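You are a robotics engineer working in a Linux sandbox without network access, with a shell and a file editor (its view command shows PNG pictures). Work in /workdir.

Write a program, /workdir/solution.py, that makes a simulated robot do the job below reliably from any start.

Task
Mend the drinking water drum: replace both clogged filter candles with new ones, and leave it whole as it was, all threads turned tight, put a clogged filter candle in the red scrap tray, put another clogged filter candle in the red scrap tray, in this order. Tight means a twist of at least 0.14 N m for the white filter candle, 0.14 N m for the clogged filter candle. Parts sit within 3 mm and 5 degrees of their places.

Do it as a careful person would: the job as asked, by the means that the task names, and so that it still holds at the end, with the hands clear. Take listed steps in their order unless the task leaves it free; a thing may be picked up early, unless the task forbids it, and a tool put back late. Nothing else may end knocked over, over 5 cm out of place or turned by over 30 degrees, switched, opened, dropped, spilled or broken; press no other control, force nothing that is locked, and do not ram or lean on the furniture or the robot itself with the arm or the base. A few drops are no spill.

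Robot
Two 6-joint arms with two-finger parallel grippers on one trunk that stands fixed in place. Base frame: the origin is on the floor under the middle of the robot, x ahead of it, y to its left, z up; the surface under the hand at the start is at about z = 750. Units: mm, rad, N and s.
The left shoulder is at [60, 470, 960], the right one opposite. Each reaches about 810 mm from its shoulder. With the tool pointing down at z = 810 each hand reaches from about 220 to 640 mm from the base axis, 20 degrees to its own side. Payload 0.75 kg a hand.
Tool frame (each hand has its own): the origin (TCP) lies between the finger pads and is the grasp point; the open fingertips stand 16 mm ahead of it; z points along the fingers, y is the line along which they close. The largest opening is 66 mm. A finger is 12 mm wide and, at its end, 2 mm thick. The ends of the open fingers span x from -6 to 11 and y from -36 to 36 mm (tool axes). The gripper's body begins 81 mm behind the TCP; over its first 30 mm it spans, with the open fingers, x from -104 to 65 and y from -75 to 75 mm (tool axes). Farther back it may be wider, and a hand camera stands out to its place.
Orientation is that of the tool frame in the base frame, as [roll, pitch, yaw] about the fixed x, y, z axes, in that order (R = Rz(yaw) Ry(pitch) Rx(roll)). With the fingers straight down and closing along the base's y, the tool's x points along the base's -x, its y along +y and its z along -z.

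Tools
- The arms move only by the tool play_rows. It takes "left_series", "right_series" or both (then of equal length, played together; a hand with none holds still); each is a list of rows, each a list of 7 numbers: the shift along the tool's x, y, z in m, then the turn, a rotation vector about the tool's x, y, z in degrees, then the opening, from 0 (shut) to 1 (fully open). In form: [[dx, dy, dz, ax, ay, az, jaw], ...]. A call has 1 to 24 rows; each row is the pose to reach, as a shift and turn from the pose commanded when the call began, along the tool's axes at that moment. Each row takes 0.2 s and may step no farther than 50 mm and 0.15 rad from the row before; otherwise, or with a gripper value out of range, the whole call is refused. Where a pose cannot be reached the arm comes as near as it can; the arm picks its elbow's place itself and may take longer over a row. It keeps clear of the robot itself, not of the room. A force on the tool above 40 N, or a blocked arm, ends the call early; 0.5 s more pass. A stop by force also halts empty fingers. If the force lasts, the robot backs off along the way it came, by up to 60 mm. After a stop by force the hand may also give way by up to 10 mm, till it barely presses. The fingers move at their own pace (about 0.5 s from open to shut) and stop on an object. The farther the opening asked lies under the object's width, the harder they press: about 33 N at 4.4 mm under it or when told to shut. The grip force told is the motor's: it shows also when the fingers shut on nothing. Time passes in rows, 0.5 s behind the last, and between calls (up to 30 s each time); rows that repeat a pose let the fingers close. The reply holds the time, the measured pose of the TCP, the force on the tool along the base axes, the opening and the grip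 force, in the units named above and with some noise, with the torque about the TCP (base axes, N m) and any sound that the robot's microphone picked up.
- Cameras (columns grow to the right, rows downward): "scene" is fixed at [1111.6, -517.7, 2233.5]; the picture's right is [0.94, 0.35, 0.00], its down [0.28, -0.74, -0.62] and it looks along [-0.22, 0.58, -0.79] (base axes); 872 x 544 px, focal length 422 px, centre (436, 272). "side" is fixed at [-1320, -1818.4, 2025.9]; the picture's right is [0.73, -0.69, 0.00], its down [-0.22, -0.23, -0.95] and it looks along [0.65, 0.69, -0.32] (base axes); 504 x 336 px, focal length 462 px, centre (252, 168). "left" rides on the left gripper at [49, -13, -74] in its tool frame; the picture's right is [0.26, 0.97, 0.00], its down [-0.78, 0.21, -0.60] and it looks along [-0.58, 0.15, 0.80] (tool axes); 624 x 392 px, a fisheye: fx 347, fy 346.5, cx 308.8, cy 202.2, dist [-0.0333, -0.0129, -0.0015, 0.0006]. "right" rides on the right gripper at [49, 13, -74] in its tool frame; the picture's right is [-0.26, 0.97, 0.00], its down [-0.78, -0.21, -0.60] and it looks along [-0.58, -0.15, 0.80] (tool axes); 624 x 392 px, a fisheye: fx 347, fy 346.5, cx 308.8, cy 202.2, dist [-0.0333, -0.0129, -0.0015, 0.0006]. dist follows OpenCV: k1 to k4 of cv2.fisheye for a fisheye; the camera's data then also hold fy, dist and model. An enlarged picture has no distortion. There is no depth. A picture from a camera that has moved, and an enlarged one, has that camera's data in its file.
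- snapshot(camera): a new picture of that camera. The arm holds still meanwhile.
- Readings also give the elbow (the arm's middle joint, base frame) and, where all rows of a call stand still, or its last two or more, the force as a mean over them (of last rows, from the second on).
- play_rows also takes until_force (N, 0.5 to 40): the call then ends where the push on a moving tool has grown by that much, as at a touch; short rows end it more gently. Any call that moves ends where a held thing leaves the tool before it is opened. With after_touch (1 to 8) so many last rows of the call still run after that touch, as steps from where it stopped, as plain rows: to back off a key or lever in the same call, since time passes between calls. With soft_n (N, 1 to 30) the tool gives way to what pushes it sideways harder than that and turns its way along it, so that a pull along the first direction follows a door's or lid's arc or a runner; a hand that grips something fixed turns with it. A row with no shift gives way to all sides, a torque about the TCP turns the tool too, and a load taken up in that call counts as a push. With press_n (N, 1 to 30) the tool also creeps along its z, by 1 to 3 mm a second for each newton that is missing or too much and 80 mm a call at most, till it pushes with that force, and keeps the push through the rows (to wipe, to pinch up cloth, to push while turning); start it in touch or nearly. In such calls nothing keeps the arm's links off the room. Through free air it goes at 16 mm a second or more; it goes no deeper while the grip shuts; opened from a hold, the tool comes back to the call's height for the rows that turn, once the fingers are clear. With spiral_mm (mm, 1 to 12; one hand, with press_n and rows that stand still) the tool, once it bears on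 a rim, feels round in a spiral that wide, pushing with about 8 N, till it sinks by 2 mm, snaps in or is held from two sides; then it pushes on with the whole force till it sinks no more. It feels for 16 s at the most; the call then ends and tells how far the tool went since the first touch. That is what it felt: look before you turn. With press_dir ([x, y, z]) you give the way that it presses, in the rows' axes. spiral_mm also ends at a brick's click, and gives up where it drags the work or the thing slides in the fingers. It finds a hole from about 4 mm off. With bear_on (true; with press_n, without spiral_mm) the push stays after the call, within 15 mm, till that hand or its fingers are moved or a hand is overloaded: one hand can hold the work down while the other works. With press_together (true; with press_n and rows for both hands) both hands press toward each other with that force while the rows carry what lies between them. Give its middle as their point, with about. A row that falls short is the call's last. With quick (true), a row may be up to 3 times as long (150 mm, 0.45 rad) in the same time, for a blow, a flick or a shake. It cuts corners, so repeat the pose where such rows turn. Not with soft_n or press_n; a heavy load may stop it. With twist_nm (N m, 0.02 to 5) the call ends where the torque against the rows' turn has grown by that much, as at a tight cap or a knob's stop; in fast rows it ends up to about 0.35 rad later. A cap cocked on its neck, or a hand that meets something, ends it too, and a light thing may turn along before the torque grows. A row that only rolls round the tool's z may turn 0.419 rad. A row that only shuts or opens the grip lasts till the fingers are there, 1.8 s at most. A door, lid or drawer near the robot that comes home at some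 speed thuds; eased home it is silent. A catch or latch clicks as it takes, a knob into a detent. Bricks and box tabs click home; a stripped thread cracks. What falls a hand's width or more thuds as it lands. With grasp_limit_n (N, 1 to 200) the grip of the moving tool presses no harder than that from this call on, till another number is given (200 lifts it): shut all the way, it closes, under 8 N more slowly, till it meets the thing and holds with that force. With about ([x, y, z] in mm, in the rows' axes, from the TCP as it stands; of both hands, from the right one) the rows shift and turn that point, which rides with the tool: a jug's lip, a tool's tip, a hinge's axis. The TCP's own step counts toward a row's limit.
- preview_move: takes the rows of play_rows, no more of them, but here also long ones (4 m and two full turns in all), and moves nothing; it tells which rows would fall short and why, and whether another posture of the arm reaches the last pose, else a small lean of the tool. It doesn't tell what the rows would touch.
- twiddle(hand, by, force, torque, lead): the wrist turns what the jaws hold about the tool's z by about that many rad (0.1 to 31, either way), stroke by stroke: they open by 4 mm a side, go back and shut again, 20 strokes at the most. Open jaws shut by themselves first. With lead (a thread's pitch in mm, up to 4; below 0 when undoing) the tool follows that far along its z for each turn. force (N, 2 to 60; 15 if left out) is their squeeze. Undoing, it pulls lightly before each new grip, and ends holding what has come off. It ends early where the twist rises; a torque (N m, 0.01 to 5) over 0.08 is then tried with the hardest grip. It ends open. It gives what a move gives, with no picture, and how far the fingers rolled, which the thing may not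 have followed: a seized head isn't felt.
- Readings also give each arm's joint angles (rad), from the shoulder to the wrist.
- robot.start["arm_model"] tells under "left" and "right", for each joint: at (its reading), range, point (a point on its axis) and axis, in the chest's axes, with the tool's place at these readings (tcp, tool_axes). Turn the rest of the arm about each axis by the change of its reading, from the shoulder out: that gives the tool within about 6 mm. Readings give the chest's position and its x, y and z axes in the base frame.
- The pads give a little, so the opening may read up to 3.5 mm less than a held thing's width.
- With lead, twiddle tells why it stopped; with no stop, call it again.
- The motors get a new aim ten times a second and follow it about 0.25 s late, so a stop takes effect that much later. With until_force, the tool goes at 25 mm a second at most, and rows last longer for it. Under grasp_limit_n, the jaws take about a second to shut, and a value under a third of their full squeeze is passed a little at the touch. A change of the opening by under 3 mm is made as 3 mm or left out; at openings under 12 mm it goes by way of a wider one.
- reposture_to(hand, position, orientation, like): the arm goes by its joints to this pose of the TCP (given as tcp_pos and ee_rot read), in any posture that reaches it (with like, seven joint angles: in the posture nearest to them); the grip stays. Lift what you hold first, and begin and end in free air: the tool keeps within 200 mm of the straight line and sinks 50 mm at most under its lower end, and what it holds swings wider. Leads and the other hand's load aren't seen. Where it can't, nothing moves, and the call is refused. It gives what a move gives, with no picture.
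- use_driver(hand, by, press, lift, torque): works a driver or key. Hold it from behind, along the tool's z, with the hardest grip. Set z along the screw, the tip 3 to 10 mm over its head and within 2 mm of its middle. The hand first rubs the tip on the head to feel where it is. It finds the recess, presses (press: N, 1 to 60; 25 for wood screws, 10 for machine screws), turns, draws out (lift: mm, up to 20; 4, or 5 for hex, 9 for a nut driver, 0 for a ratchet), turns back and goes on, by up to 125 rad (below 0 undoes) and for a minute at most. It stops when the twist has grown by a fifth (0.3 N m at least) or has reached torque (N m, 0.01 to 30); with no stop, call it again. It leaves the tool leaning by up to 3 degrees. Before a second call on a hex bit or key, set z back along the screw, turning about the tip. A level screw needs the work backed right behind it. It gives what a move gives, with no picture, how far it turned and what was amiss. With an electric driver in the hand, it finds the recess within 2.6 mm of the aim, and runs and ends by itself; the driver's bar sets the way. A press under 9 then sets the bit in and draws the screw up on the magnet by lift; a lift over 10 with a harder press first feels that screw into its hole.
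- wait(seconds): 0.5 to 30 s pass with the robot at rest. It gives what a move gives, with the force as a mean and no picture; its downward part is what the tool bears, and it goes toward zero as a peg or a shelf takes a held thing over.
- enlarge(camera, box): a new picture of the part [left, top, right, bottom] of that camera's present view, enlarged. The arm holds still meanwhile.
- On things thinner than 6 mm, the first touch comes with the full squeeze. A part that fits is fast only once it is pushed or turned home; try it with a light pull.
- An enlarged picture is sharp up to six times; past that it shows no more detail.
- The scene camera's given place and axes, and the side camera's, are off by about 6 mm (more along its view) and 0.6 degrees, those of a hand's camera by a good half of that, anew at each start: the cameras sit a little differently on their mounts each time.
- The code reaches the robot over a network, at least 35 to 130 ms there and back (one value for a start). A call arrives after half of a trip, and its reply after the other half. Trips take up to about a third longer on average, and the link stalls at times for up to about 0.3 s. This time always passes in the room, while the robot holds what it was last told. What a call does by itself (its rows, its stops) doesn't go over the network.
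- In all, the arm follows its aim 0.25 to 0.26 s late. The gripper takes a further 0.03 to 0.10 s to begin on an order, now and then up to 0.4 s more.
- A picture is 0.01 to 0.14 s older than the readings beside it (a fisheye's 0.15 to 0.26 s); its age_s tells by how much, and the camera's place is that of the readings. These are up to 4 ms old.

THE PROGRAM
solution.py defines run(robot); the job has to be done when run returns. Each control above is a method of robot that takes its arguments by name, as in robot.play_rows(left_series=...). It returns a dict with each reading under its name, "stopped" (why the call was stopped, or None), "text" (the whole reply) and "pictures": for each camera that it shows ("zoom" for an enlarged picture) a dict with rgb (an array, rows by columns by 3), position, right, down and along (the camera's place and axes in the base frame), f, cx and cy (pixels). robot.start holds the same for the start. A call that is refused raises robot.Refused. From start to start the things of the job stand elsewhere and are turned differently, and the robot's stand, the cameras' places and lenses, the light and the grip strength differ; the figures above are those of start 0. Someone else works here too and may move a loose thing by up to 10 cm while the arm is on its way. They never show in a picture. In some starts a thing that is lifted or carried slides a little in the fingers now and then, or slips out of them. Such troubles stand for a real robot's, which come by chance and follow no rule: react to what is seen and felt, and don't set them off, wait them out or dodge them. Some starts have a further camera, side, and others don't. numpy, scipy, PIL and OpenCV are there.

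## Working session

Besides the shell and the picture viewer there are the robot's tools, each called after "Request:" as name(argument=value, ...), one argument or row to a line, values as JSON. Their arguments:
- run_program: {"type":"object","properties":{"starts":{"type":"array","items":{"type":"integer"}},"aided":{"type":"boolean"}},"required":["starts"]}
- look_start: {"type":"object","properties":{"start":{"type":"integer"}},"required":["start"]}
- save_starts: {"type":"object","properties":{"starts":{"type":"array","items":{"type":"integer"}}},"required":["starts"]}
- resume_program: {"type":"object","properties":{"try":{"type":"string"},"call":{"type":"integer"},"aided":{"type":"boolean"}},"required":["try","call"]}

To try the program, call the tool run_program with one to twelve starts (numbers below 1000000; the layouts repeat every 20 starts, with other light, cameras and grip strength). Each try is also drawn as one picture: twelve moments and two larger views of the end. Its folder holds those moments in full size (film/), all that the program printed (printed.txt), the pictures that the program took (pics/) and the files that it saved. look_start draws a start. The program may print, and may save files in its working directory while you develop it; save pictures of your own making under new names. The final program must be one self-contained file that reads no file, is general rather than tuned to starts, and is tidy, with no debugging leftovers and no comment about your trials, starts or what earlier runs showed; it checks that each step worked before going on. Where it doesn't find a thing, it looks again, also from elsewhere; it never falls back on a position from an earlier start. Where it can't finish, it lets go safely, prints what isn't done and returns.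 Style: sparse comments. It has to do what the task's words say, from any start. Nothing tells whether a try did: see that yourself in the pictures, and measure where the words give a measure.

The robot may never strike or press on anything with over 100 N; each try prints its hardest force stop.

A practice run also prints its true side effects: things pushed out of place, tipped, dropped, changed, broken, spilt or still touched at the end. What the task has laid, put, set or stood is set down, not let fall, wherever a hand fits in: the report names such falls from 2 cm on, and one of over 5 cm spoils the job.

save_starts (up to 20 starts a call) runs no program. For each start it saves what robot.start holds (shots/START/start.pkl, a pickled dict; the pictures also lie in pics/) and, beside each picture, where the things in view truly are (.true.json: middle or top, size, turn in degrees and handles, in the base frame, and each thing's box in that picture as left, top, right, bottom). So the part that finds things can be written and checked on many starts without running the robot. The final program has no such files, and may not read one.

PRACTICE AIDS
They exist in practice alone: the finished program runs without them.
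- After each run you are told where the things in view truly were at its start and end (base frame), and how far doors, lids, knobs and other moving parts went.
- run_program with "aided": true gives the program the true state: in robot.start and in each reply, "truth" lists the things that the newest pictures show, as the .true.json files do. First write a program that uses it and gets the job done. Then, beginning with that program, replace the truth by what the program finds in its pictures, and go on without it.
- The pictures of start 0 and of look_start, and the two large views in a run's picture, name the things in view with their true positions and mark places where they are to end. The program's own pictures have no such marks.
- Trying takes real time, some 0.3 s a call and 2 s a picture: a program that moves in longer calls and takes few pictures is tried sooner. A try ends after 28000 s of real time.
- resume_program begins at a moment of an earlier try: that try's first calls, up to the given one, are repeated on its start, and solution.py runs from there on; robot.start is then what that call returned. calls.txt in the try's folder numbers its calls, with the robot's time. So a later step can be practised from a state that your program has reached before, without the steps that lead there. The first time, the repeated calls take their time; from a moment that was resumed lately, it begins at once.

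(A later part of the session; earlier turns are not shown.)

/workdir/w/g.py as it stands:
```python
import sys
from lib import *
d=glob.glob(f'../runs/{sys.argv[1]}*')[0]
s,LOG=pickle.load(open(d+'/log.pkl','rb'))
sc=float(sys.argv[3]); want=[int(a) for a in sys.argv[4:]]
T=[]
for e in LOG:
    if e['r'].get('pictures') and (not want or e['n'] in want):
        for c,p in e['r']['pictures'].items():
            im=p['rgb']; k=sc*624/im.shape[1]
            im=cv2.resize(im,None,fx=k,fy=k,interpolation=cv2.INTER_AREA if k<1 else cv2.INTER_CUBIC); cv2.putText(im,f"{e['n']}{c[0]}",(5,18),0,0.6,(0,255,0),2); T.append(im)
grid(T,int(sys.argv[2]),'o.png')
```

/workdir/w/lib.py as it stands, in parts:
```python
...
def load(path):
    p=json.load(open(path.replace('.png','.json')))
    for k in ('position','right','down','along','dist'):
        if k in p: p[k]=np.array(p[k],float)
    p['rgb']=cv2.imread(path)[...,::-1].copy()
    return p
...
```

```bash
cd /workdir/w && python3 g.py 011_start8 4 0.6 2 13 23 32 36 50 78 87 93 98 103 196 207 214 219 245 && python3 -c "
import json;print(json.dumps(json.load(open('/workdir/shots/0/pics/000_scene.true.json')))[:2500])"
```

```text
{"time_s": 0.0, "things": [{"name": "drum lid", "centre": [430.0, 250.0, 930.0], "size": [226.0, 226.0, 43.0], "yaw": -90.0, "tilt": 0, "foot_top_z": [909.0, 952.0], "box": [307, 257, 367, 306]}, {"name": "white filter candle", "centre": [335.0, -195.0, 826.0], "size": [52.0, 52.0, 127.0], "yaw": -90.0, "tilt": 0, "foot_top_z": [763.0, 890.0], "box": [244, 373, 268, 398]}, {"name": "white filter candle", "centre": [335.0, -285.0, 826.0], "size": [52.0, 52.0, 127.0], "yaw": -90.0, "tilt": 0, "foot_top_z": [763.0, 890.0], "box": [227, 398, 253, 423]}, {"name": "scrap", "top": [473.0, -235.0, 763.0],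 "size": [214.0, 164.0], "yaw": -90.0}, {"name": "filter drum", "centre": [430.0, 250.0, 838.0], "size": [223.0, 223.0, 158.0], "yaw": -90.0, "tilt": 0, "foot_top_z": [759.0, 917.0], "box": [312, 283, 370, 325]}, {"name": "red scrap tray", "centre": [473.0, -235.0, 786.0], "size": [220.0, 170.0, 55.0], "yaw": -90.0, "tilt": 0, "foot_top_z": [759.0, 814.0], "box": [247, 376, 325, 456]}, {"name": "filter board", "centre": [565.0, 50.0, 762.0], "size": [870.0, 560.0, 25.0], "yaw": -90.0, "tilt": 0, "foot_top_z": [750.0, 775.0], "box": [217, 253, 457, 505]}]}
```

View /workdir/w/o.png

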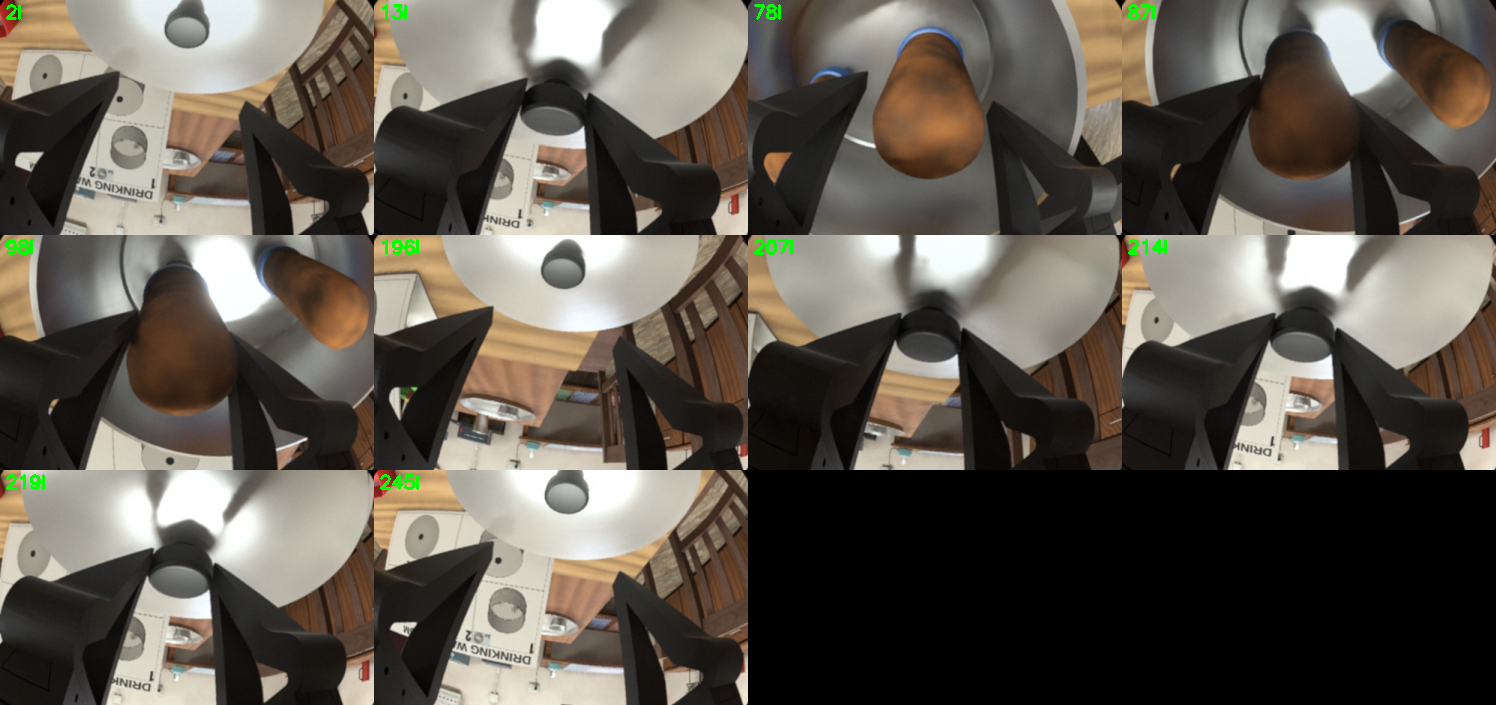

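```bash
cd /workdir && cut -c1-200 runs/011_start8/log.txt | sed -n 76,420p | grep -v "^   T \|roll lag" | awk 'NR>=1 && NR<=150' | sed -e 's/ play l / /' -e 's/ M / M/' | cut -c1-150
```

```text
#47 t48.9 1  [478.5, 298.7, 889.4] q [ 0.35  0.41  1.58  0.09  1.13 -2.67] F [14.4, -4.5, 22.6] M[0.18, 0.4, -0.31] w 45.6
#48 snapshot left 
   truth [('clog', [480, 399, 849], -90, 0), ('clog', [480, 299, 849], -77, 0), ('filt', [480, 349, 838], -90, 0)]
#49 t52.4 14  [478.5, 299.4, 890.4] q [0.35 0.41 1.58 0.09 1.14 2.94] F [5.7, -2.0, 24.0] M[0.57, 0.0, -0.18] w 45.6
#50 t53.3 2  [478.1, 299.4, 890.9] q [0.35 0.41 1.58 0.09 1.14 2.95] F [-13.9, 6.1, -0.1] M[0.1, -0.62, -0.01] w 45.6
#51 t54.5 2  [477.9, 298.2, 891.1] q [0.35 0.41 1.58 0.1  1.14 2.94] F [-3.5, 1.5, -1.5] M[0.15, 0.3, 0.01] w 65.6
#52 snapshot left 
   truth [('clog', [480, 399, 849], -90, 0), ('clog', [480, 299, 850], -115, 0), ('filt', [480, 349, 838], -90, 0)]
#53 t58.2 15  [479.1, 298.6, 891.7] q [ 0.35  0.41  1.57  0.09  1.14 -2.94] F [-2.7, 2.1, -2.3] M[-0.07, -0.21, 0.0] w 65.6
#54 t59.4 2  [479.2, 298.8, 891.8] q [ 0.35  0.41  1.57  0.09  1.14 -2.95] F [-4.3, 1.8, -0.1] M[0.04, -0.53, 0.1] w 45.6
#55 t62.9 15  [479.3, 298.5, 893.0] q [0.35 0.41 1.57 0.09 1.14 2.93] F [-2.5, 0.0, 0.3] M[0.6, -0.39, 0.02] w 45.6
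#56 t64.1 2  [479.1, 298.0, 893.2] q [0.35 0.41 1.57 0.09 1.14 2.95] F [-2.4, 0.1, -1.4] M[0.05, -0.01, -0.05] w 65.6
#57 snapshot left 
   truth [('clog', [480, 399, 849], -90, 0), ('clog', [480, 299, 852], -138, 0), ('filt', [480, 349, 838], -90, 0)]
#58 t68.0 15  [479.4, 297.6, 893.3] q [ 0.35  0.41  1.57  0.09  1.14 -2.94] F [-2.8, 1.7, -2.2] M[-0.05, -0.33, -0.01] w 65.6
#59 t69.2 2  [479.3, 298.1, 893.4] q [ 0.35  0.41  1.57  0.09  1.14 -2.95] F [-4.7, 0.6, 0.2] M[0.28, -0.41, 0.07] w 45.6
#60 t72.8 15  [480.0, 297.8, 894.3] q [0.35 0.41 1.57 0.09 1.14 2.94] F [0.1, -0.6, 2.9] M[0.55, -0.23, 0.03] w 45.6
#61 t73.9 2  [480.3, 297.2, 894.1] q [0.35 0.41 1.57 0.09 1.14 2.95] F [5.5, -2.7, 2.0] M[0.16, 0.28, -0.06] w 65.6
#62 snapshot left 
   truth [('clog', [480, 398, 849], -90, 0), ('clog', [480, 298, 853], -160, 0), ('filt', [480, 348, 838], -90, 0)]
#63 t77.6 15  [480.0, 297.7, 894.1] q [ 0.35  0.41  1.57  0.1   1.14 -2.94] F [-5.1, 0.9, -3.5] M[-0.03, -0.35, 0.01] w 65.6
#64 t78.8 2  [479.9, 297.8, 894.1] q [ 0.35  0.41  1.57  0.1   1.14 -2.95] F [6.5, -1.4, 1.8] M[-0.02, 0.44, -0.01] w 45.6
#65 t82.3 15  [480.0, 297.8, 895.0] q [0.35 0.41 1.57 0.09 1.14 2.94] F [3.8, -2.1, 3.0] M[0.65, -0.08, -0.04] w 45.6
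#66 t83.5 2  [480.1, 297.1, 894.8] q [0.35 0.41 1.57 0.09 1.14 2.95] F [5.9, -2.5, 2.2] M[0.18, 0.28, -0.11] w 65.6
#67 snapshot left 
   truth [('clog', [480, 398, 849], -90, 0), ('clog', [481, 298, 855], 179, 0), ('filt', [480, 348, 838], -90, 0)]
#68 t87.2 15  [480.1, 297.6, 894.8] q [ 0.35  0.41  1.57  0.1   1.14 -2.94] F [-1.5, -0.4, 0.0] M[0.09, 0.02, -0.02] w 65.6
#69 t88.4 2  [480.3, 297.8, 894.6] q [ 0.35  0.41  1.57  0.09  1.14 -2.95] F [-6.6, 2.6, 0.0] M[-0.41, -0.34, -0.02] w 45.6
#70 t91.9 15  [479.9, 297.9, 895.1] q [0.35 0.41 1.57 0.09 1.14 2.94] F [-2.2, 1.3, 1.3] M[0.11, 0.04, -0.06] w 45.6
#71 t93.1 2  [480.4, 297.0, 895.2] q [0.35 0.41 1.57 0.1  1.14 2.94] F [6.1, -3.4, 2.6] M[0.16, 0.29, -0.08] w 65.6
#72 snapshot left 
   truth [('clog', [480, 398, 849], -90, 0), ('clog', [481, 298, 856], 157, 0), ('filt', [481, 348, 838], -90, 0)]
#73 t97.0 15  [479.9, 297.6, 895.0] q [ 0.35  0.41  1.57  0.1   1.14 -2.95] F [0.6, 0.0, 0.6] M[0.0, 0.23, 0.03] w 65.6
#74 t98.1 2  [480.3, 297.7, 894.9] q [ 0.35  0.41  1.57  0.09  1.14 -2.95] F [6.5, -1.2, 3.0] M[0.32, 0.32, -0.05] w 45.6
#75 t101.7 15  [479.5, 297.8, 895.1] q [0.35 0.41 1.57 0.09 1.15 2.93] F [-3.1, 1.0, 0.3] M[0.17, 0.08, -0.08] w 45.6
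#76 t102.9 2  [480.4, 297.9, 895.4] q [0.35 0.41 1.57 0.09 1.14 2.95] F [3.3, -1.4, 1.6] M[0.06, 0.34, -0.05] w 65.6
#77 wait  
#78 snapshot left 
   truth [('clog', [480, 398, 849], -90, 0), ('clog', [481, 298, 856], 134, 0), ('filt', [481, 348, 838], -90, 0)]
#79 enlarge scene 
#80 t107.8 8  [479.7, 297.4, 895.0] q [0.35 0.41 1.57 0.09 1.14 0.01] F [-2.0, 0.5, -0.2] M[0.06, -0.01, -0.03] w 65.6
#81 snapshot left 
   truth [('clog', [480, 398, 849], -90, 0), ('clog', [481, 298, 856], 134, 0), ('filt', [481, 348, 838], -90, 0)]
#82 t108.8 2  [480.6, 302.0, 897.5] q [ 0.34  0.41  1.56  0.09  1.17 -0.01] F [-17.1, 5.6, -1.2] M[-0.16, -0.29, 0.1] w 65.6
#83 t109.8 2  [480.9, 302.2, 895.9] q [ 0.34  0.41  1.56  0.09  1.16 -0.01] F [1.2, -1.7, 4.2] M[0.03, -0.07, -0.02] w 65.6
   err [-0.51  0.22  0.43] [0.04 0.16 0.03]
#84 t111.5 2  [479.7, 302.2, 895.4] q [ 0.34  0.41  1.56  0.09  1.16 -0.01] F [0.3, -0.2, 6.2] M[0.02, 0.19, -0.02] w 46.4
#85 snapshot left 
   truth [('clog', [480, 398, 849], -90, 0), ('clog', [481, 301, 856], 134, 3)]
#86 t113.0 4  [478.8, 303.5, 907.7] q [ 0.34  0.39  1.54  0.08  1.21 -0.01] F [-2.6, 0.2, -12.2] M[-0.21, -0.3, 0.07] w 46.4
   err [ 1.75 -1.32  4.74] [-0.41 -0.52  0.09]
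#87 snapshot left 
   truth [('clog', [480, 398, 849], -90, 0), ('clog', [481, 302, 868], 134, 3), ('filt', [481, 348, 838], -90, 0)]
#88 t114.2 3  [451.3, 312.1, 913.2] q [ 0.34  0.3   1.67  0.1   1.17 -0.01] F [17.9, -6.6, -3.0] M[0.15, 0.29, -0.08] w 46.4
   err [ 0.26 -0.58 -1.39] [-0.06 -0.48  0.09]
#89 snapshot left 
   truth [('clog', [480, 398, 849], -90, 0), ('clog', [454, 311, 874], 134, 4), ('filt', [481, 348, 838], -90, 0)]
#90 t115.5 3  [436.2, 314.6, 936.4] q [0.35 0.22 1.71 0.09 1.2  0.02] F [17.2, -5.5, -3.1] M[-0.23, -0.29, 0.07] w 46.4
   err [ 0.21 -0.7  -0.57] [-0.    0.05 -0.39]
#91 snapshot left 
   truth [('clog', [480, 398, 849], -90, 0), ('clog', [439, 314, 897], 135, 4), ('filt', [481, 348, 838], -90, 0)]
#92 enlarge scene 
#93 t117.0 4  [480.2, 297.9, 912.3] q [ 0.35  0.39  1.53  0.09  1.21 -0.01] F [-17.1, 5.6, -4.8] M[-0.07, -0.28, 0.05] w 46.4
#94 t118.0 2  [481.0, 301.6, 910.1] q [0.34 0.39 1.54 0.1  1.2  0.01] F [19.0, -7.3, -3.3] M[0.2, 0.31, -0.09] w 46.4
#95 t119.0 2  [478.5, 298.9, 912.9] q [0.35 0.39 1.54 0.09 1.21 0.02] F [0.3, 0.1, -11.8] M[-0.05, -0.27, 0.02] w 46.4
   err [ 0.7 -0.  -0.4] [-0.12 -0.09 -0.14]
#96 snapshot left 
   truth [('clog', [480, 398, 849], -90, 0), ('clog', [481, 297, 873], 135, 4), ('filt', [481, 348, 838], -90, 0)]
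#97 t120.0 2  [485.2, 302.0, 912.8] q [ 0.34  0.4   1.51  0.09  1.22 -0.02] F [-18.2, 6.3, -4.0] M[-0.12, -0.3, 0.07] w 46.4
   err [ 0.13  0.44 -0.51] [-0.03  0.13  0.11]
#98 snapshot left 
   truth [('clog', [480, 398, 849], -90, 0), ('clog', [488, 300, 873], 134, 4), ('filt', [481, 348, 838], -90, 0)]
#99 t121.9 6  [488.9, 300.7, 899.7] q [ 0.34  0.42  1.53  0.09  1.16 -0.02] F [12.1, -5.3, 17.1] M[0.29, 0.28, -0.14] w 46.4
   err [-3.21  2.14 -9.3 ] [0.44 1.05 0.13]
#100 snapshot left 
   truth [('clog', [480, 398, 849], -90, 0), ('clog', [490, 299, 861], 134, 3), ('filt', [481, 348, 838], -90, 0)]
OFF 6 [490. 299. 861.] [481.  298.  797.5]
#101 t123.2 3  [485.5, 301.7, 912.4] q [ 0.34  0.4   1.51  0.09  1.22 -0.02] F [-0.1, 0.9, -11.2] M[-0.15, -0.31, 0.01] w 46.4
   err [-0.21  0.93 -0.16] [0.05 0.09 0.13]
#102 t124.1 2  [478.2, 298.2, 913.4] q [0.35 0.38 1.54 0.1  1.2  0.01] F [19.1, -6.8, -3.3] M[0.15, 0.32, -0.07] w 46.4
#103 t125.1 2  [478.2, 298.7, 913.3] q [0.35 0.38 1.54 0.09 1.21 0.01] F [-13.6, 5.7, -3.2] M[-0.05, 0.16, -0.02] w 46.4
#104 t126.1 2  [480.6, 299.0, 911.9] q [ 0.35  0.39  1.53  0.09  1.21 -0.01] F [-18.0, 6.5, -3.7] M[-0.2, -0.3, 0.1] w 46.4
#105 t127.1 2  [479.6, 297.2, 912.7] q [ 0.35  0.39  1.53  0.1   1.21 -0.01] F [19.7, -6.6, -3.3] M[0.14, 0.13, 0.0] w 46.4
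   err [-0.6   0.3   0.01] [ 0.09 -0.11 -0.14]
#106 snapshot left 
   truth [('clog', [480, 398, 849], -90, 0), ('clog', [481, 296, 873], 134, 3), ('filt', [481, 348, 838], -90, 0)]
#107 t128.1 2  [483.7, 302.8, 912.6] q [ 0.34  0.4   1.52  0.08  1.22 -0.01] F [-18.7, 5.8, -5.1] M[-0.19, -0.28, 0.1] w 46.4
#108 t129.1 2  [485.4, 304.8, 912.9] q [ 0.33  0.4   1.52  0.1   1.22 -0.02] F [-15.6, 4.3, -2.3] M[0.05, 0.01, 0.0] w 46.4
#109 t130.1 2  [483.9, 300.2, 912.2] q [0.34 0.4  1.52 0.09 1.22 0.  ] F [-14.1, 5.9, -2.5] M[-0.08, 0.07, -0.01] w 46.4
   err [0.1  0.13 0.62] [ 0.09 -0.11  0.03]
#110 snapshot left 
   truth [('clog', [480, 398, 849], -90, 0), ('clog', [485, 299, 873], 135, 3), ('filt', [481, 348, 838], -90, 0)]
#111 t131.9 6  [484.7, 299.7, 895.6] q [0.35 0.42 1.55 0.09 1.16 0.  ] F [-5.8, 2.0, 11.1] M[0.24, -0.11, -0.06] w 46.4
   err [-0.67  1.37 -5.37] [0.19 0.53 0.26]
#112 snapshot left 
   truth [('clog', [480, 398, 849], -89, 0), ('clog', [485, 299, 857], 136, 4), ('filt', [481, 348, 838], -89, 0)]
OFF 4 [485. 299. 857.] [481.87 298.01 797.5 ]
#113 t133.4 4  [486.0, 303.4, 912.0] q [0.34 0.4  1.51 0.08 1.21 0.01] F [0.8, -1.3, -10.3] M[-0.16, -0.19, 0.06] w 46.4
   err [-0.86  0.43  0.05] [-0.21  0.26 -0.01]
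#114 t134.5 2  [478.5, 297.9, 912.9] q [0.35 0.39 1.54 0.09 1.21 0.02] F [13.6, -4.9, -4.3] M[-0.03, -0.28, 0.04] w 46.4
   err [ 0.34  0.29 -0.29] [ 0.    0.11 -0.1 ]
#115 snapshot left 
   truth [('clog', [480, 398, 849], -89, 0), ('clog', [479, 297, 873], 136, 5), ('filt', [481, 348, 838], -89, 0)]
#116 t135.5 2  [485.5, 302.0, 912.5] q [ 0.34  0.4   1.51  0.1   1.22 -0.02] F [-17.7, 5.6, -5.5] M[-0.1, -0.3, 0.06] w 46.4
   err [-0.31 -0.01 -0.16] [ 0.11 -0.06 -0.02]
#117 snapshot left 
   truth [('clog', [480, 398, 849], -89, 0), ('clog', [485, 301, 873], 135, 5), ('filt', [481, 348, 838], -89, 0)]
#118 t137.4 6  [485.2, 298.8, 894.1] q [0.35 0.43 1.54 0.08 1.17 0.01] F [3.6, -3.1, 8.5] M[0.27, 0.31, 0.0] w 46.4
   err [-0.8   0.61 -3.09] [-0.27  0.1   0.12]
#119 snapshot left 
   truth [('clog', [483, 399, 849], -88, 0), ('clog', [486, 299, 856], 138, 0), ('filt', [484, 349, 838], -88, 0)]
OFF 2.5 [486. 299. 856.] [485.74 299.03 797.5 ]
#120 t138.8 4  [484.9, 301.0, 909.6] q [ 0.34  0.41  1.51  0.09  1.21 -0.01] F [-1.2, -0.6, -12.0] M[-0.07, -0.31, 0.06] w 46.2
   err [0.07 0.92 2.81] [-0.01 -0.07 -0.06]
#121 t139.8 2  [480.6, 297.9, 911.7] q [0.35 0.39 1.53 0.09 1.21 0.01] F [19.3, -7.7, -4.7] M[-0.03, -0.09, -0.01] w 46.2
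#122 t140.8 2  [477.7, 297.1, 911.3] q [0.35 0.39 1.54 0.1  1.2  0.02] F [19.6, -7.4, -3.9] M[0.16, 0.31, -0.07] w 46.2
#123 t141.8 2  [480.0, 300.8, 910.5] q [ 0.35  0.39  1.54  0.09  1.21 -0.01] F [-18.7, 6.5, -4.1] M[-0.17, -0.24, 0.11] w 46.2
#124 t142.7 2  [480.6, 300.4, 911.6] q [ 0.35  0.39  1.53  0.09  1.21 -0.01] F [0.5, -1.0, -11.2] M[-0.05, -0.35, -0.01] w 46.2
#125 t143.7 2  [481.1, 301.4, 914.9] q [ 0.34  0.38  1.53  0.1   1.21 -0.01] F [19.2, -7.6, -3.5] M[-0.03, -0.2, 0.05] w 46.2
   err [-0.55 -0.57 -2.33] [ 0.35  0.1  -0.37]
#126 snapshot left 
   truth [('clog', [482, 398, 849], -89, 0), ('clog', [483, 301, 876], 137, 2), ('filt', [484, 348, 838], -89, 0)]
#127 t144.8 2  [481.1, 296.1, 914.9] q [0.36 0.39 1.52 0.09 1.21 0.01] F [-17.9, 7.3, -4.2] M[-0.14, -0.23, 0.04] w 46.2
#128 t145.7 2  [484.6, 300.7, 911.7] q [0.35 0.41 1.51 0.08 1.22 0.02] F [-16.9, 4.5, -3.8] M[-0.04, -0.29, -0.02] w 46.2
#129 t146.8 2  [481.9, 300.4, 912.5] q [ 0.35  0.39  1.53  0.09  1.21 -0.01] F [17.5, -7.0, -3.7] M[0.08, 0.18, -0.03] w 46.2
#130 t147.8 2  [481.9, 299.9, 912.7] q [0.35 0.39 1.53 0.09 1.21 0.02] F [-16.9, 6.5, -3.6] M[-0.09, -0.29, -0.04] w 46.2
#131 t148.8 2  [484.2, 298.8, 911.7] q [ 0.34  0.41  1.51  0.1   1.22 -0.01] F [-9.4, 2.2, -1.5] M[0.14, 0.19, -0.02] w 46.2
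   err [-1.47  0.14  0.76] [ 0.17 -0.2  -0.12]
#132 snapshot left 
   truth [('clog', [482, 398, 849], -89, 0), ('clog', [485, 299, 873], 137, 1), ('filt', [484, 348, 838], -89, 0)]
#133 t150.6 6  [483.5, 297.5, 894.3] q [0.35 0.42 1.55 0.09 1.16 0.01] F [4.7, 0.0, 9.2] M[0.12, 0.55, -0.07] w 46.2
   err [-1.63 -0.47 -3.53] [0.06 0.34 0.05]
#134 snapshot left 
   truth [('clog', [482, 398, 849], -89, 0), ('clog', [484, 298, 856], 137, 0), ('filt', [483, 348, 838], -89, 0)]
OFF 0 [484. 298. 856.] [483.87 298.01 797.5 ]
#135 t151.7 2  [483.7, 297.5, 894.1] q [0.35 0.42 1.55 0.08 1.16 0.01] F [10.8, -2.1, 16.3] M[0.07, 0.58, -0.09] w 46.2
#136 t153.9 8  [483.6, 297.3, 893.4] q [ 0.35  0.42  1.55  0.09  1.15 -2.94] F [2.6, 1.5, 9.1] M[-0.64, 0.06, 0.01] w 46.2
#137 snapshot left 
   truth [('clog', [482, 398, 849], -89, 0), ('clog', [484, 297, 855], -32, 0), ('filt', [483, 348, 838], -89, 0)]
#138 t154.9 2  [483.6, 297.3, 893.5] q [ 0.35  0.42  1.55  0.09  1.15 -2.94] F [-2.2, 1.4, -4.5] M[-0.43, -0.12, 0.05] w 46.2
#139 t156.1 2  [483.7, 297.1, 893.8] q [ 0.35  0.42  1.55  0.09  1.15 -2.95] F [0.5, 0.9, -3.3] M[-0.04, 0.01, 0.04] w 65.9
#140 snapshot left 
   truth [('clog', [482, 398, 849], -89, 0), ('clog', [484, 298, 855], -32, 0), ('filt', [483, 348, 838], -89, 0)]
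#141 t159.8 15  [483.8, 296.3, 894.3] q [0.35 0.42 1.55 0.09 1.15 2.93] F [8.2, -2.1, -0.4] M[0.17, 0.24, -0.08] w 65.9
#142 t161.4 2  [483.9, 296.6, 894.3] q [0.35 0.42 1.55 0.09 1.15 2.95] F [7.0, -2.2, 0.4] M[-0.01, 0.5, -0.05] w 46.2
#143 t162.4 2  [484.0, 296.6, 894.0] q [0.35 0.42 1.55 0.08 1.15 2.95] F [8.1, -1.4, 12.8] M[-0.18, 0.55, -0.13] w 46.2
#144 t166.0 15  [483.0, 296.9, 892.0] q [ 0.35  0.42  1.55  0.09  1.15 -2.94] F [3.3, -0.8, 6.1] M[-0.6, 0.09, -0.05] w 46.2
#145 t167.0 2  [482.9, 296.9, 892.2] q [ 0.35  0.42  1.55  0.09  1.15 -2.95] F [-2.4, 1.5, -1.1] M[-0.59, -0.41, 0.02] w 46.2
#146 t168.1 2  [483.2, 296.8, 892.1] q [ 0.35  0.42  1.55  0.08  1.15 -2.95] F [10.8, -4.2, -1.2] M[0.1, 0.1, -0.01] w 65.9
#147 snapshot left 
```

```bash
cd /workdir && awk '/^#15[6-9] |^#1[6-9][0-9] /{p=1} /^#196 /{p=0} p' runs/011_start8/log.txt | grep -v "^   T " | sed -e 's/ play l / /' -e 's/\[[0-9. ,-]*\] q/q/' -e 's/ F \[[^]]*\]//' | cut -c1-230 | head -75
```

```text
#156 t185.0 2  q [0.36 0.42 1.55 0.09 1.15 2.95] M [0.14, 0.39, 0.01] w 46.2
#157 t186.0 2  q [0.36 0.42 1.55 0.09 1.15 2.95] M [0.07, 0.3, -0.01] w 46.2
#158 t189.6 15  q [ 0.35  0.42  1.56  0.09  1.15 -2.94] M [-0.63, -0.26, 0.02] w 46.2
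#159 t190.5 2  q [ 0.35  0.42  1.56  0.09  1.15 -2.94] M [-0.7, -0.46, 0.04] w 46.2
#160 t191.9 2  q [ 0.35  0.42  1.56  0.09  1.15 -2.95] M [-0.02, 0.11, 0.03] w 65.9
#161 snapshot left 
   truth [('clog', [478, 397, 849], -89, 0), ('clog', [480, 297, 850], 37, 0), ('filt', [479, 347, 838], -89, 0)]
#162 t195.6 15  q [0.36 0.42 1.56 0.08 1.15 2.94] M [-0.11, -0.17, 0.03] w 65.9
#163 t197.3 2  q [0.36 0.42 1.56 0.09 1.15 2.95] M [0.04, 0.49, -0.06] w 46.2
#164 t198.2 2  q [0.36 0.42 1.56 0.09 1.15 2.95] M [0.42, 0.41, -0.1] w 46.2
#165 t203.8 24 {'twist_nm': 0.08} q [0.36 0.42 1.56 0.09 1.15 1.53] M [-0.25, -0.47, 0.08] w 46.2
#166 t209.3 24 {'twist_nm': 0.08} q [0.36 0.42 1.57 0.09 1.15 0.1 ] M [-0.2, -0.43, -0.01] w 46.2
#167 t215.9 24 {'twist_nm': 0.08} q [ 0.35  0.42  1.57  0.08  1.15 -1.33] M [0.27, -0.19, 0.11] w 46.2
#168 t218.6 24 {'twist_nm': 0.08} q [ 0.35  0.42  1.57  0.08  1.15 -1.65] M [-0.4, -0.25, -0.03] w 45.9 stopped in row 7 (left hand): the torque grew by the amount asked; the commanded pose is now the measured one
#169 snapshot left 
   truth [('clog', [479, 398, 849], -89, 0), ('clog', [480, 298, 849], 134, 0), ('filt', [479, 348, 838], -89, 0)]
#170 t219.5 1  q [ 0.35  0.42  1.57  0.08  1.15 -1.65] M [0.08, 0.4, 0.34] w 45.9
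   roll lag 1.7188733853924711 -0.3377409301409626
#171 t220.2 1  q [ 0.35  0.42  1.57  0.08  1.15 -1.68] M [0.15, 0.16, 0.37] w 45.9
   roll lag 1.8907607239317248 -0.369135557859622
#172 t221.0 1  q [ 0.35  0.42  1.57  0.08  1.15 -1.71] M [0.09, 0.08, 0.42] w 45.9
   roll lag 1.833464944418636 -0.4195656027691497
#173 t221.8 1  q [ 0.35  0.42  1.57  0.08  1.15 -1.73] M [0.13, 0.16, 0.54] w 45.9
   roll lag 2.4637185190625486 -0.5391312777337576
#174 snapshot left 
   truth [('clog', [486, 398, 849], -93, 0), ('clog', [480, 298, 849], 130, 0), ('filt', [483, 348, 838], -93, 0)]
#175 t222.7 1  q [ 0.35  0.42  1.57  0.08  1.15 -1.77] M [0.03, 0.05, 0.44] w 45.9
   roll lag 1.8907607239317248 -0.43972356199072715
#176 t223.4 1  q [ 0.35  0.42  1.57  0.08  1.15 -1.8 ] M [0.07, 0.16, 0.38] w 45.9
   roll lag 1.718873385392484 -0.37912839264137776
#177 t224.3 1  q [ 0.35  0.42  1.57  0.08  1.15 -1.82] M [0.16, 0.35, 0.4] w 45.9
   roll lag 2.119943841984054 -0.39810036968100915
#178 t225.1 1  q [ 0.35  0.42  1.57  0.08  1.15 -1.85] M [0.17, 0.16, 0.38] w 45.9
   roll lag 2.0053522829578894 -0.37894808100859056
#179 snapshot left 
   truth [('clog', [498, 396, 849], -100, 0), ('clog', [480, 298, 849], 123, 0), ('filt', [489, 347, 838], -100, 0)]
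#180 t225.9 1  q [ 0.35  0.42  1.57  0.08  1.15 -1.88] M [0.09, 0.1, 0.5] w 45.9
   roll lag 2.463718519062561 -0.4993678248456897
#181 t226.7 1  q [ 0.35  0.42  1.57  0.08  1.15 -1.92] M [0.01, 0.03, 0.41] w 45.9
   roll lag 1.9480565034448134 -0.40983697065159114
#182 t227.4 1  q [ 0.35  0.42  1.57  0.08  1.15 -1.94] M [0.06, 0.18, 0.39] w 45.9
   roll lag 2.0053522829579022 -0.389047668885126
#183 t228.2 1  q [ 0.35  0.42  1.57  0.08  1.15 -1.97] M [0.15, 0.14, 0.48] w 45.9
   roll lag 2.234535401010232 -0.47907553299056294
#184 snapshot left 
   truth [('clog', [510, 394, 849], -107, 0), ('clog', [480, 298, 849], 117, 0), ('filt', [495, 346, 838], -107, 0)]
#185 t229.1 1  q [ 0.35  0.42  1.57  0.08  1.15 -2.  ] M [0.12, 0.26, 0.5] w 45.9
   roll lag 2.119943841984067 -0.4985666338565586
#186 t229.8 1  q [ 0.35  0.42  1.57  0.08  1.15 -2.02] M [0.24, 0.33, 0.54] w 45.9
   roll lag 2.750197416627954 -0.5380278313214274
#187 t230.6 1  q [ 0.35  0.42  1.57  0.08  1.14 -2.02] M [-0.28, -0.1, 0.0] w 45.9
#188 t231.6 2  q [ 0.35  0.42  1.57  0.08  1.15 -2.02] M [-0.18, -0.54, 0.02] w 45.9
#189 t232.8 2  q [ 0.35  0.42  1.57  0.09  1.15 -2.02] M [-0.04, -0.31, 0.04] w 65.9
#190 snapshot left 
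   truth [('clog', [514, 392, 849], -110, 0), ('clog', [480, 298, 849], 114, 0), ('filt', [497, 345, 838], -110, 0)]
#191 t234.2 4  q [ 0.35  0.32  1.43  0.08  1.35 -2.02] M [-0.04, -0.34, 0.07] w 65.9
   err [ -0.53   0.15 -11.53] [ 0.53  1.33 -0.06]
#192 t236.6 repo l 0  q [0.24 0.03 1.68 0.1  1.42 0.01] M [-0.05, -0.25, 0.02] w 65.9
#193 snapshot left 
   truth [('clog', [514, 392, 849], -110, 0), ('clog', [480, 298, 849], 114, 0), ('filt', [497, 345, 838], -110, 0)]
#194 t237.9 repo l 0  q [ 0.04  0.13  1.52  0.15  1.09 -0.14] M [0.08, 0.32, -0.06] w 65.9
#195 t239.3 repo l 0  q [-0.15  0.64  1.35  0.2   0.72 -0.26] M [-0.13, 0.29, -0.06] w 65.9
#197 t240.6 3  q [-0.16  0.69  1.35  0.22  0.66 -0.27] M [-0.04, 0.36, -0.09] w 65.9
#198 t241.5 2  q [-0.16  0.69  1.35  0.22  0.67 -0.28] M [0.01, -0.01, 0.02] w 65.9
#199 t242.5 2  q [-0.15  0.69  1.36  0.2   0.66 -0.25] M [-0.14, 0.32, -0.07] w 65.9
#200 t243.5 2  q [-0.15  0.69  1.35  0.22  0.66 -0.27] M [-0.09, 0.02, 0.09] w 65.9
#201 t244.4 2  q [-0.16  0.69  1.35  0.21  0.67 -0.28] M [0.03, -0.32, 0.06] w 65.9
   err [-0.9  -0.05 -1.7 ] [-0.14  0.04  0.34]
#202 t246.0 5  q [-0.16  0.74  1.37  0.23  0.59 -0.29] M [-0.01, 0.31, -0.12] w 65.9
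#203 t247.0 2  q [-0.16  0.74  1.37  0.22  0.59 -0.26] M [0.03, -0.34, 0.06] w 65.9
#204 t248.0 2  q [-0.16  0.74  1.37  0.22  0.6  -0.28] M [0.05, 0.0, -0.03] w 65.9
#205 t249.0 2  q [-0.16  0.74  1.37  0.22  0.59 -0.28] M [-0.13, 0.25, -0.01] w 65.9
   err [-0.64 -0.22  0.33] [ 0.02  0.16 -0.18]
#206 t250.3 2  q [-0.16  0.74  1.36  0.22  0.6  -0.29] M [0.0, -0.32, 0.07] w 31.1
#207 snapshot left 
```

```bash
cd /workdir/w && grep -n "snapshot" ../runs/011_start2/log.txt | awk '{printf "%s%s ", $1, substr($3,1,1)}' | sed 's/[0-9]*:#//g'; echo; python3 g.py 011_start2 5 0.45; grep -A3 "^meet\|^holder\|^lay" ../runs/011_start2/log.txt | grep -v "^#" | cut -c1-200
```

```text
4r 8r 16r 18r 28r 30l 36l 42l 45l 47l 49l 52l 54l 58l 61r 65r 68r 71r 73r 75r 78r 84r 86r 89r 91r 93r 95r 97r 100r 107r 109r 112r 114r 116r 119r 121r 123r 
holder [ 0.78  0.2   2.65 -2.4   0.82 -0.23] [[   0.49    0.17    0.85  435.  ]
 [   0.09   -0.98    0.15 -285.  ]
 [   0.87    0.     -0.5   820.  ]
 [   0.      0.      0.      1.  ]]
--
meet 1.307324648341035 (-80, -280, 110, 30, -60) [0.67 0.88 0.91 0.54 1.31 1.57] [ 0.87  0.48  1.31  0.12  0.83 -0.24]
REFUSED reposture_to it found no way there; nothing moved
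--
meet 1.3119687494123 (-80, -280, 110, 30, -60) [ 0.88  0.65  1.21  0.13  0.76 -0.24] [0.61 0.83 0.83 0.53 1.45 1.6 ]
--
lay [ 0.91  0.78  1.16 -0.51  0.93  1.16] [[ -0.87   0.     0.5  487.8 ]
 [  0.     1.     0.   -50.18]
 [ -0.5    0.    -0.87 782.45]
 [  0.     0.     0.     1.  ]]
--
lay [ 0.52  0.66  1.31 -0.11  0.73  0.24] [[  -0.85   -0.34    0.4   579.06]
 [  -0.31    0.94    0.15 -186.6 ]
 [  -0.43    0.     -0.9   790.93]
 [   0.      0.      0.      1.  ]]
```

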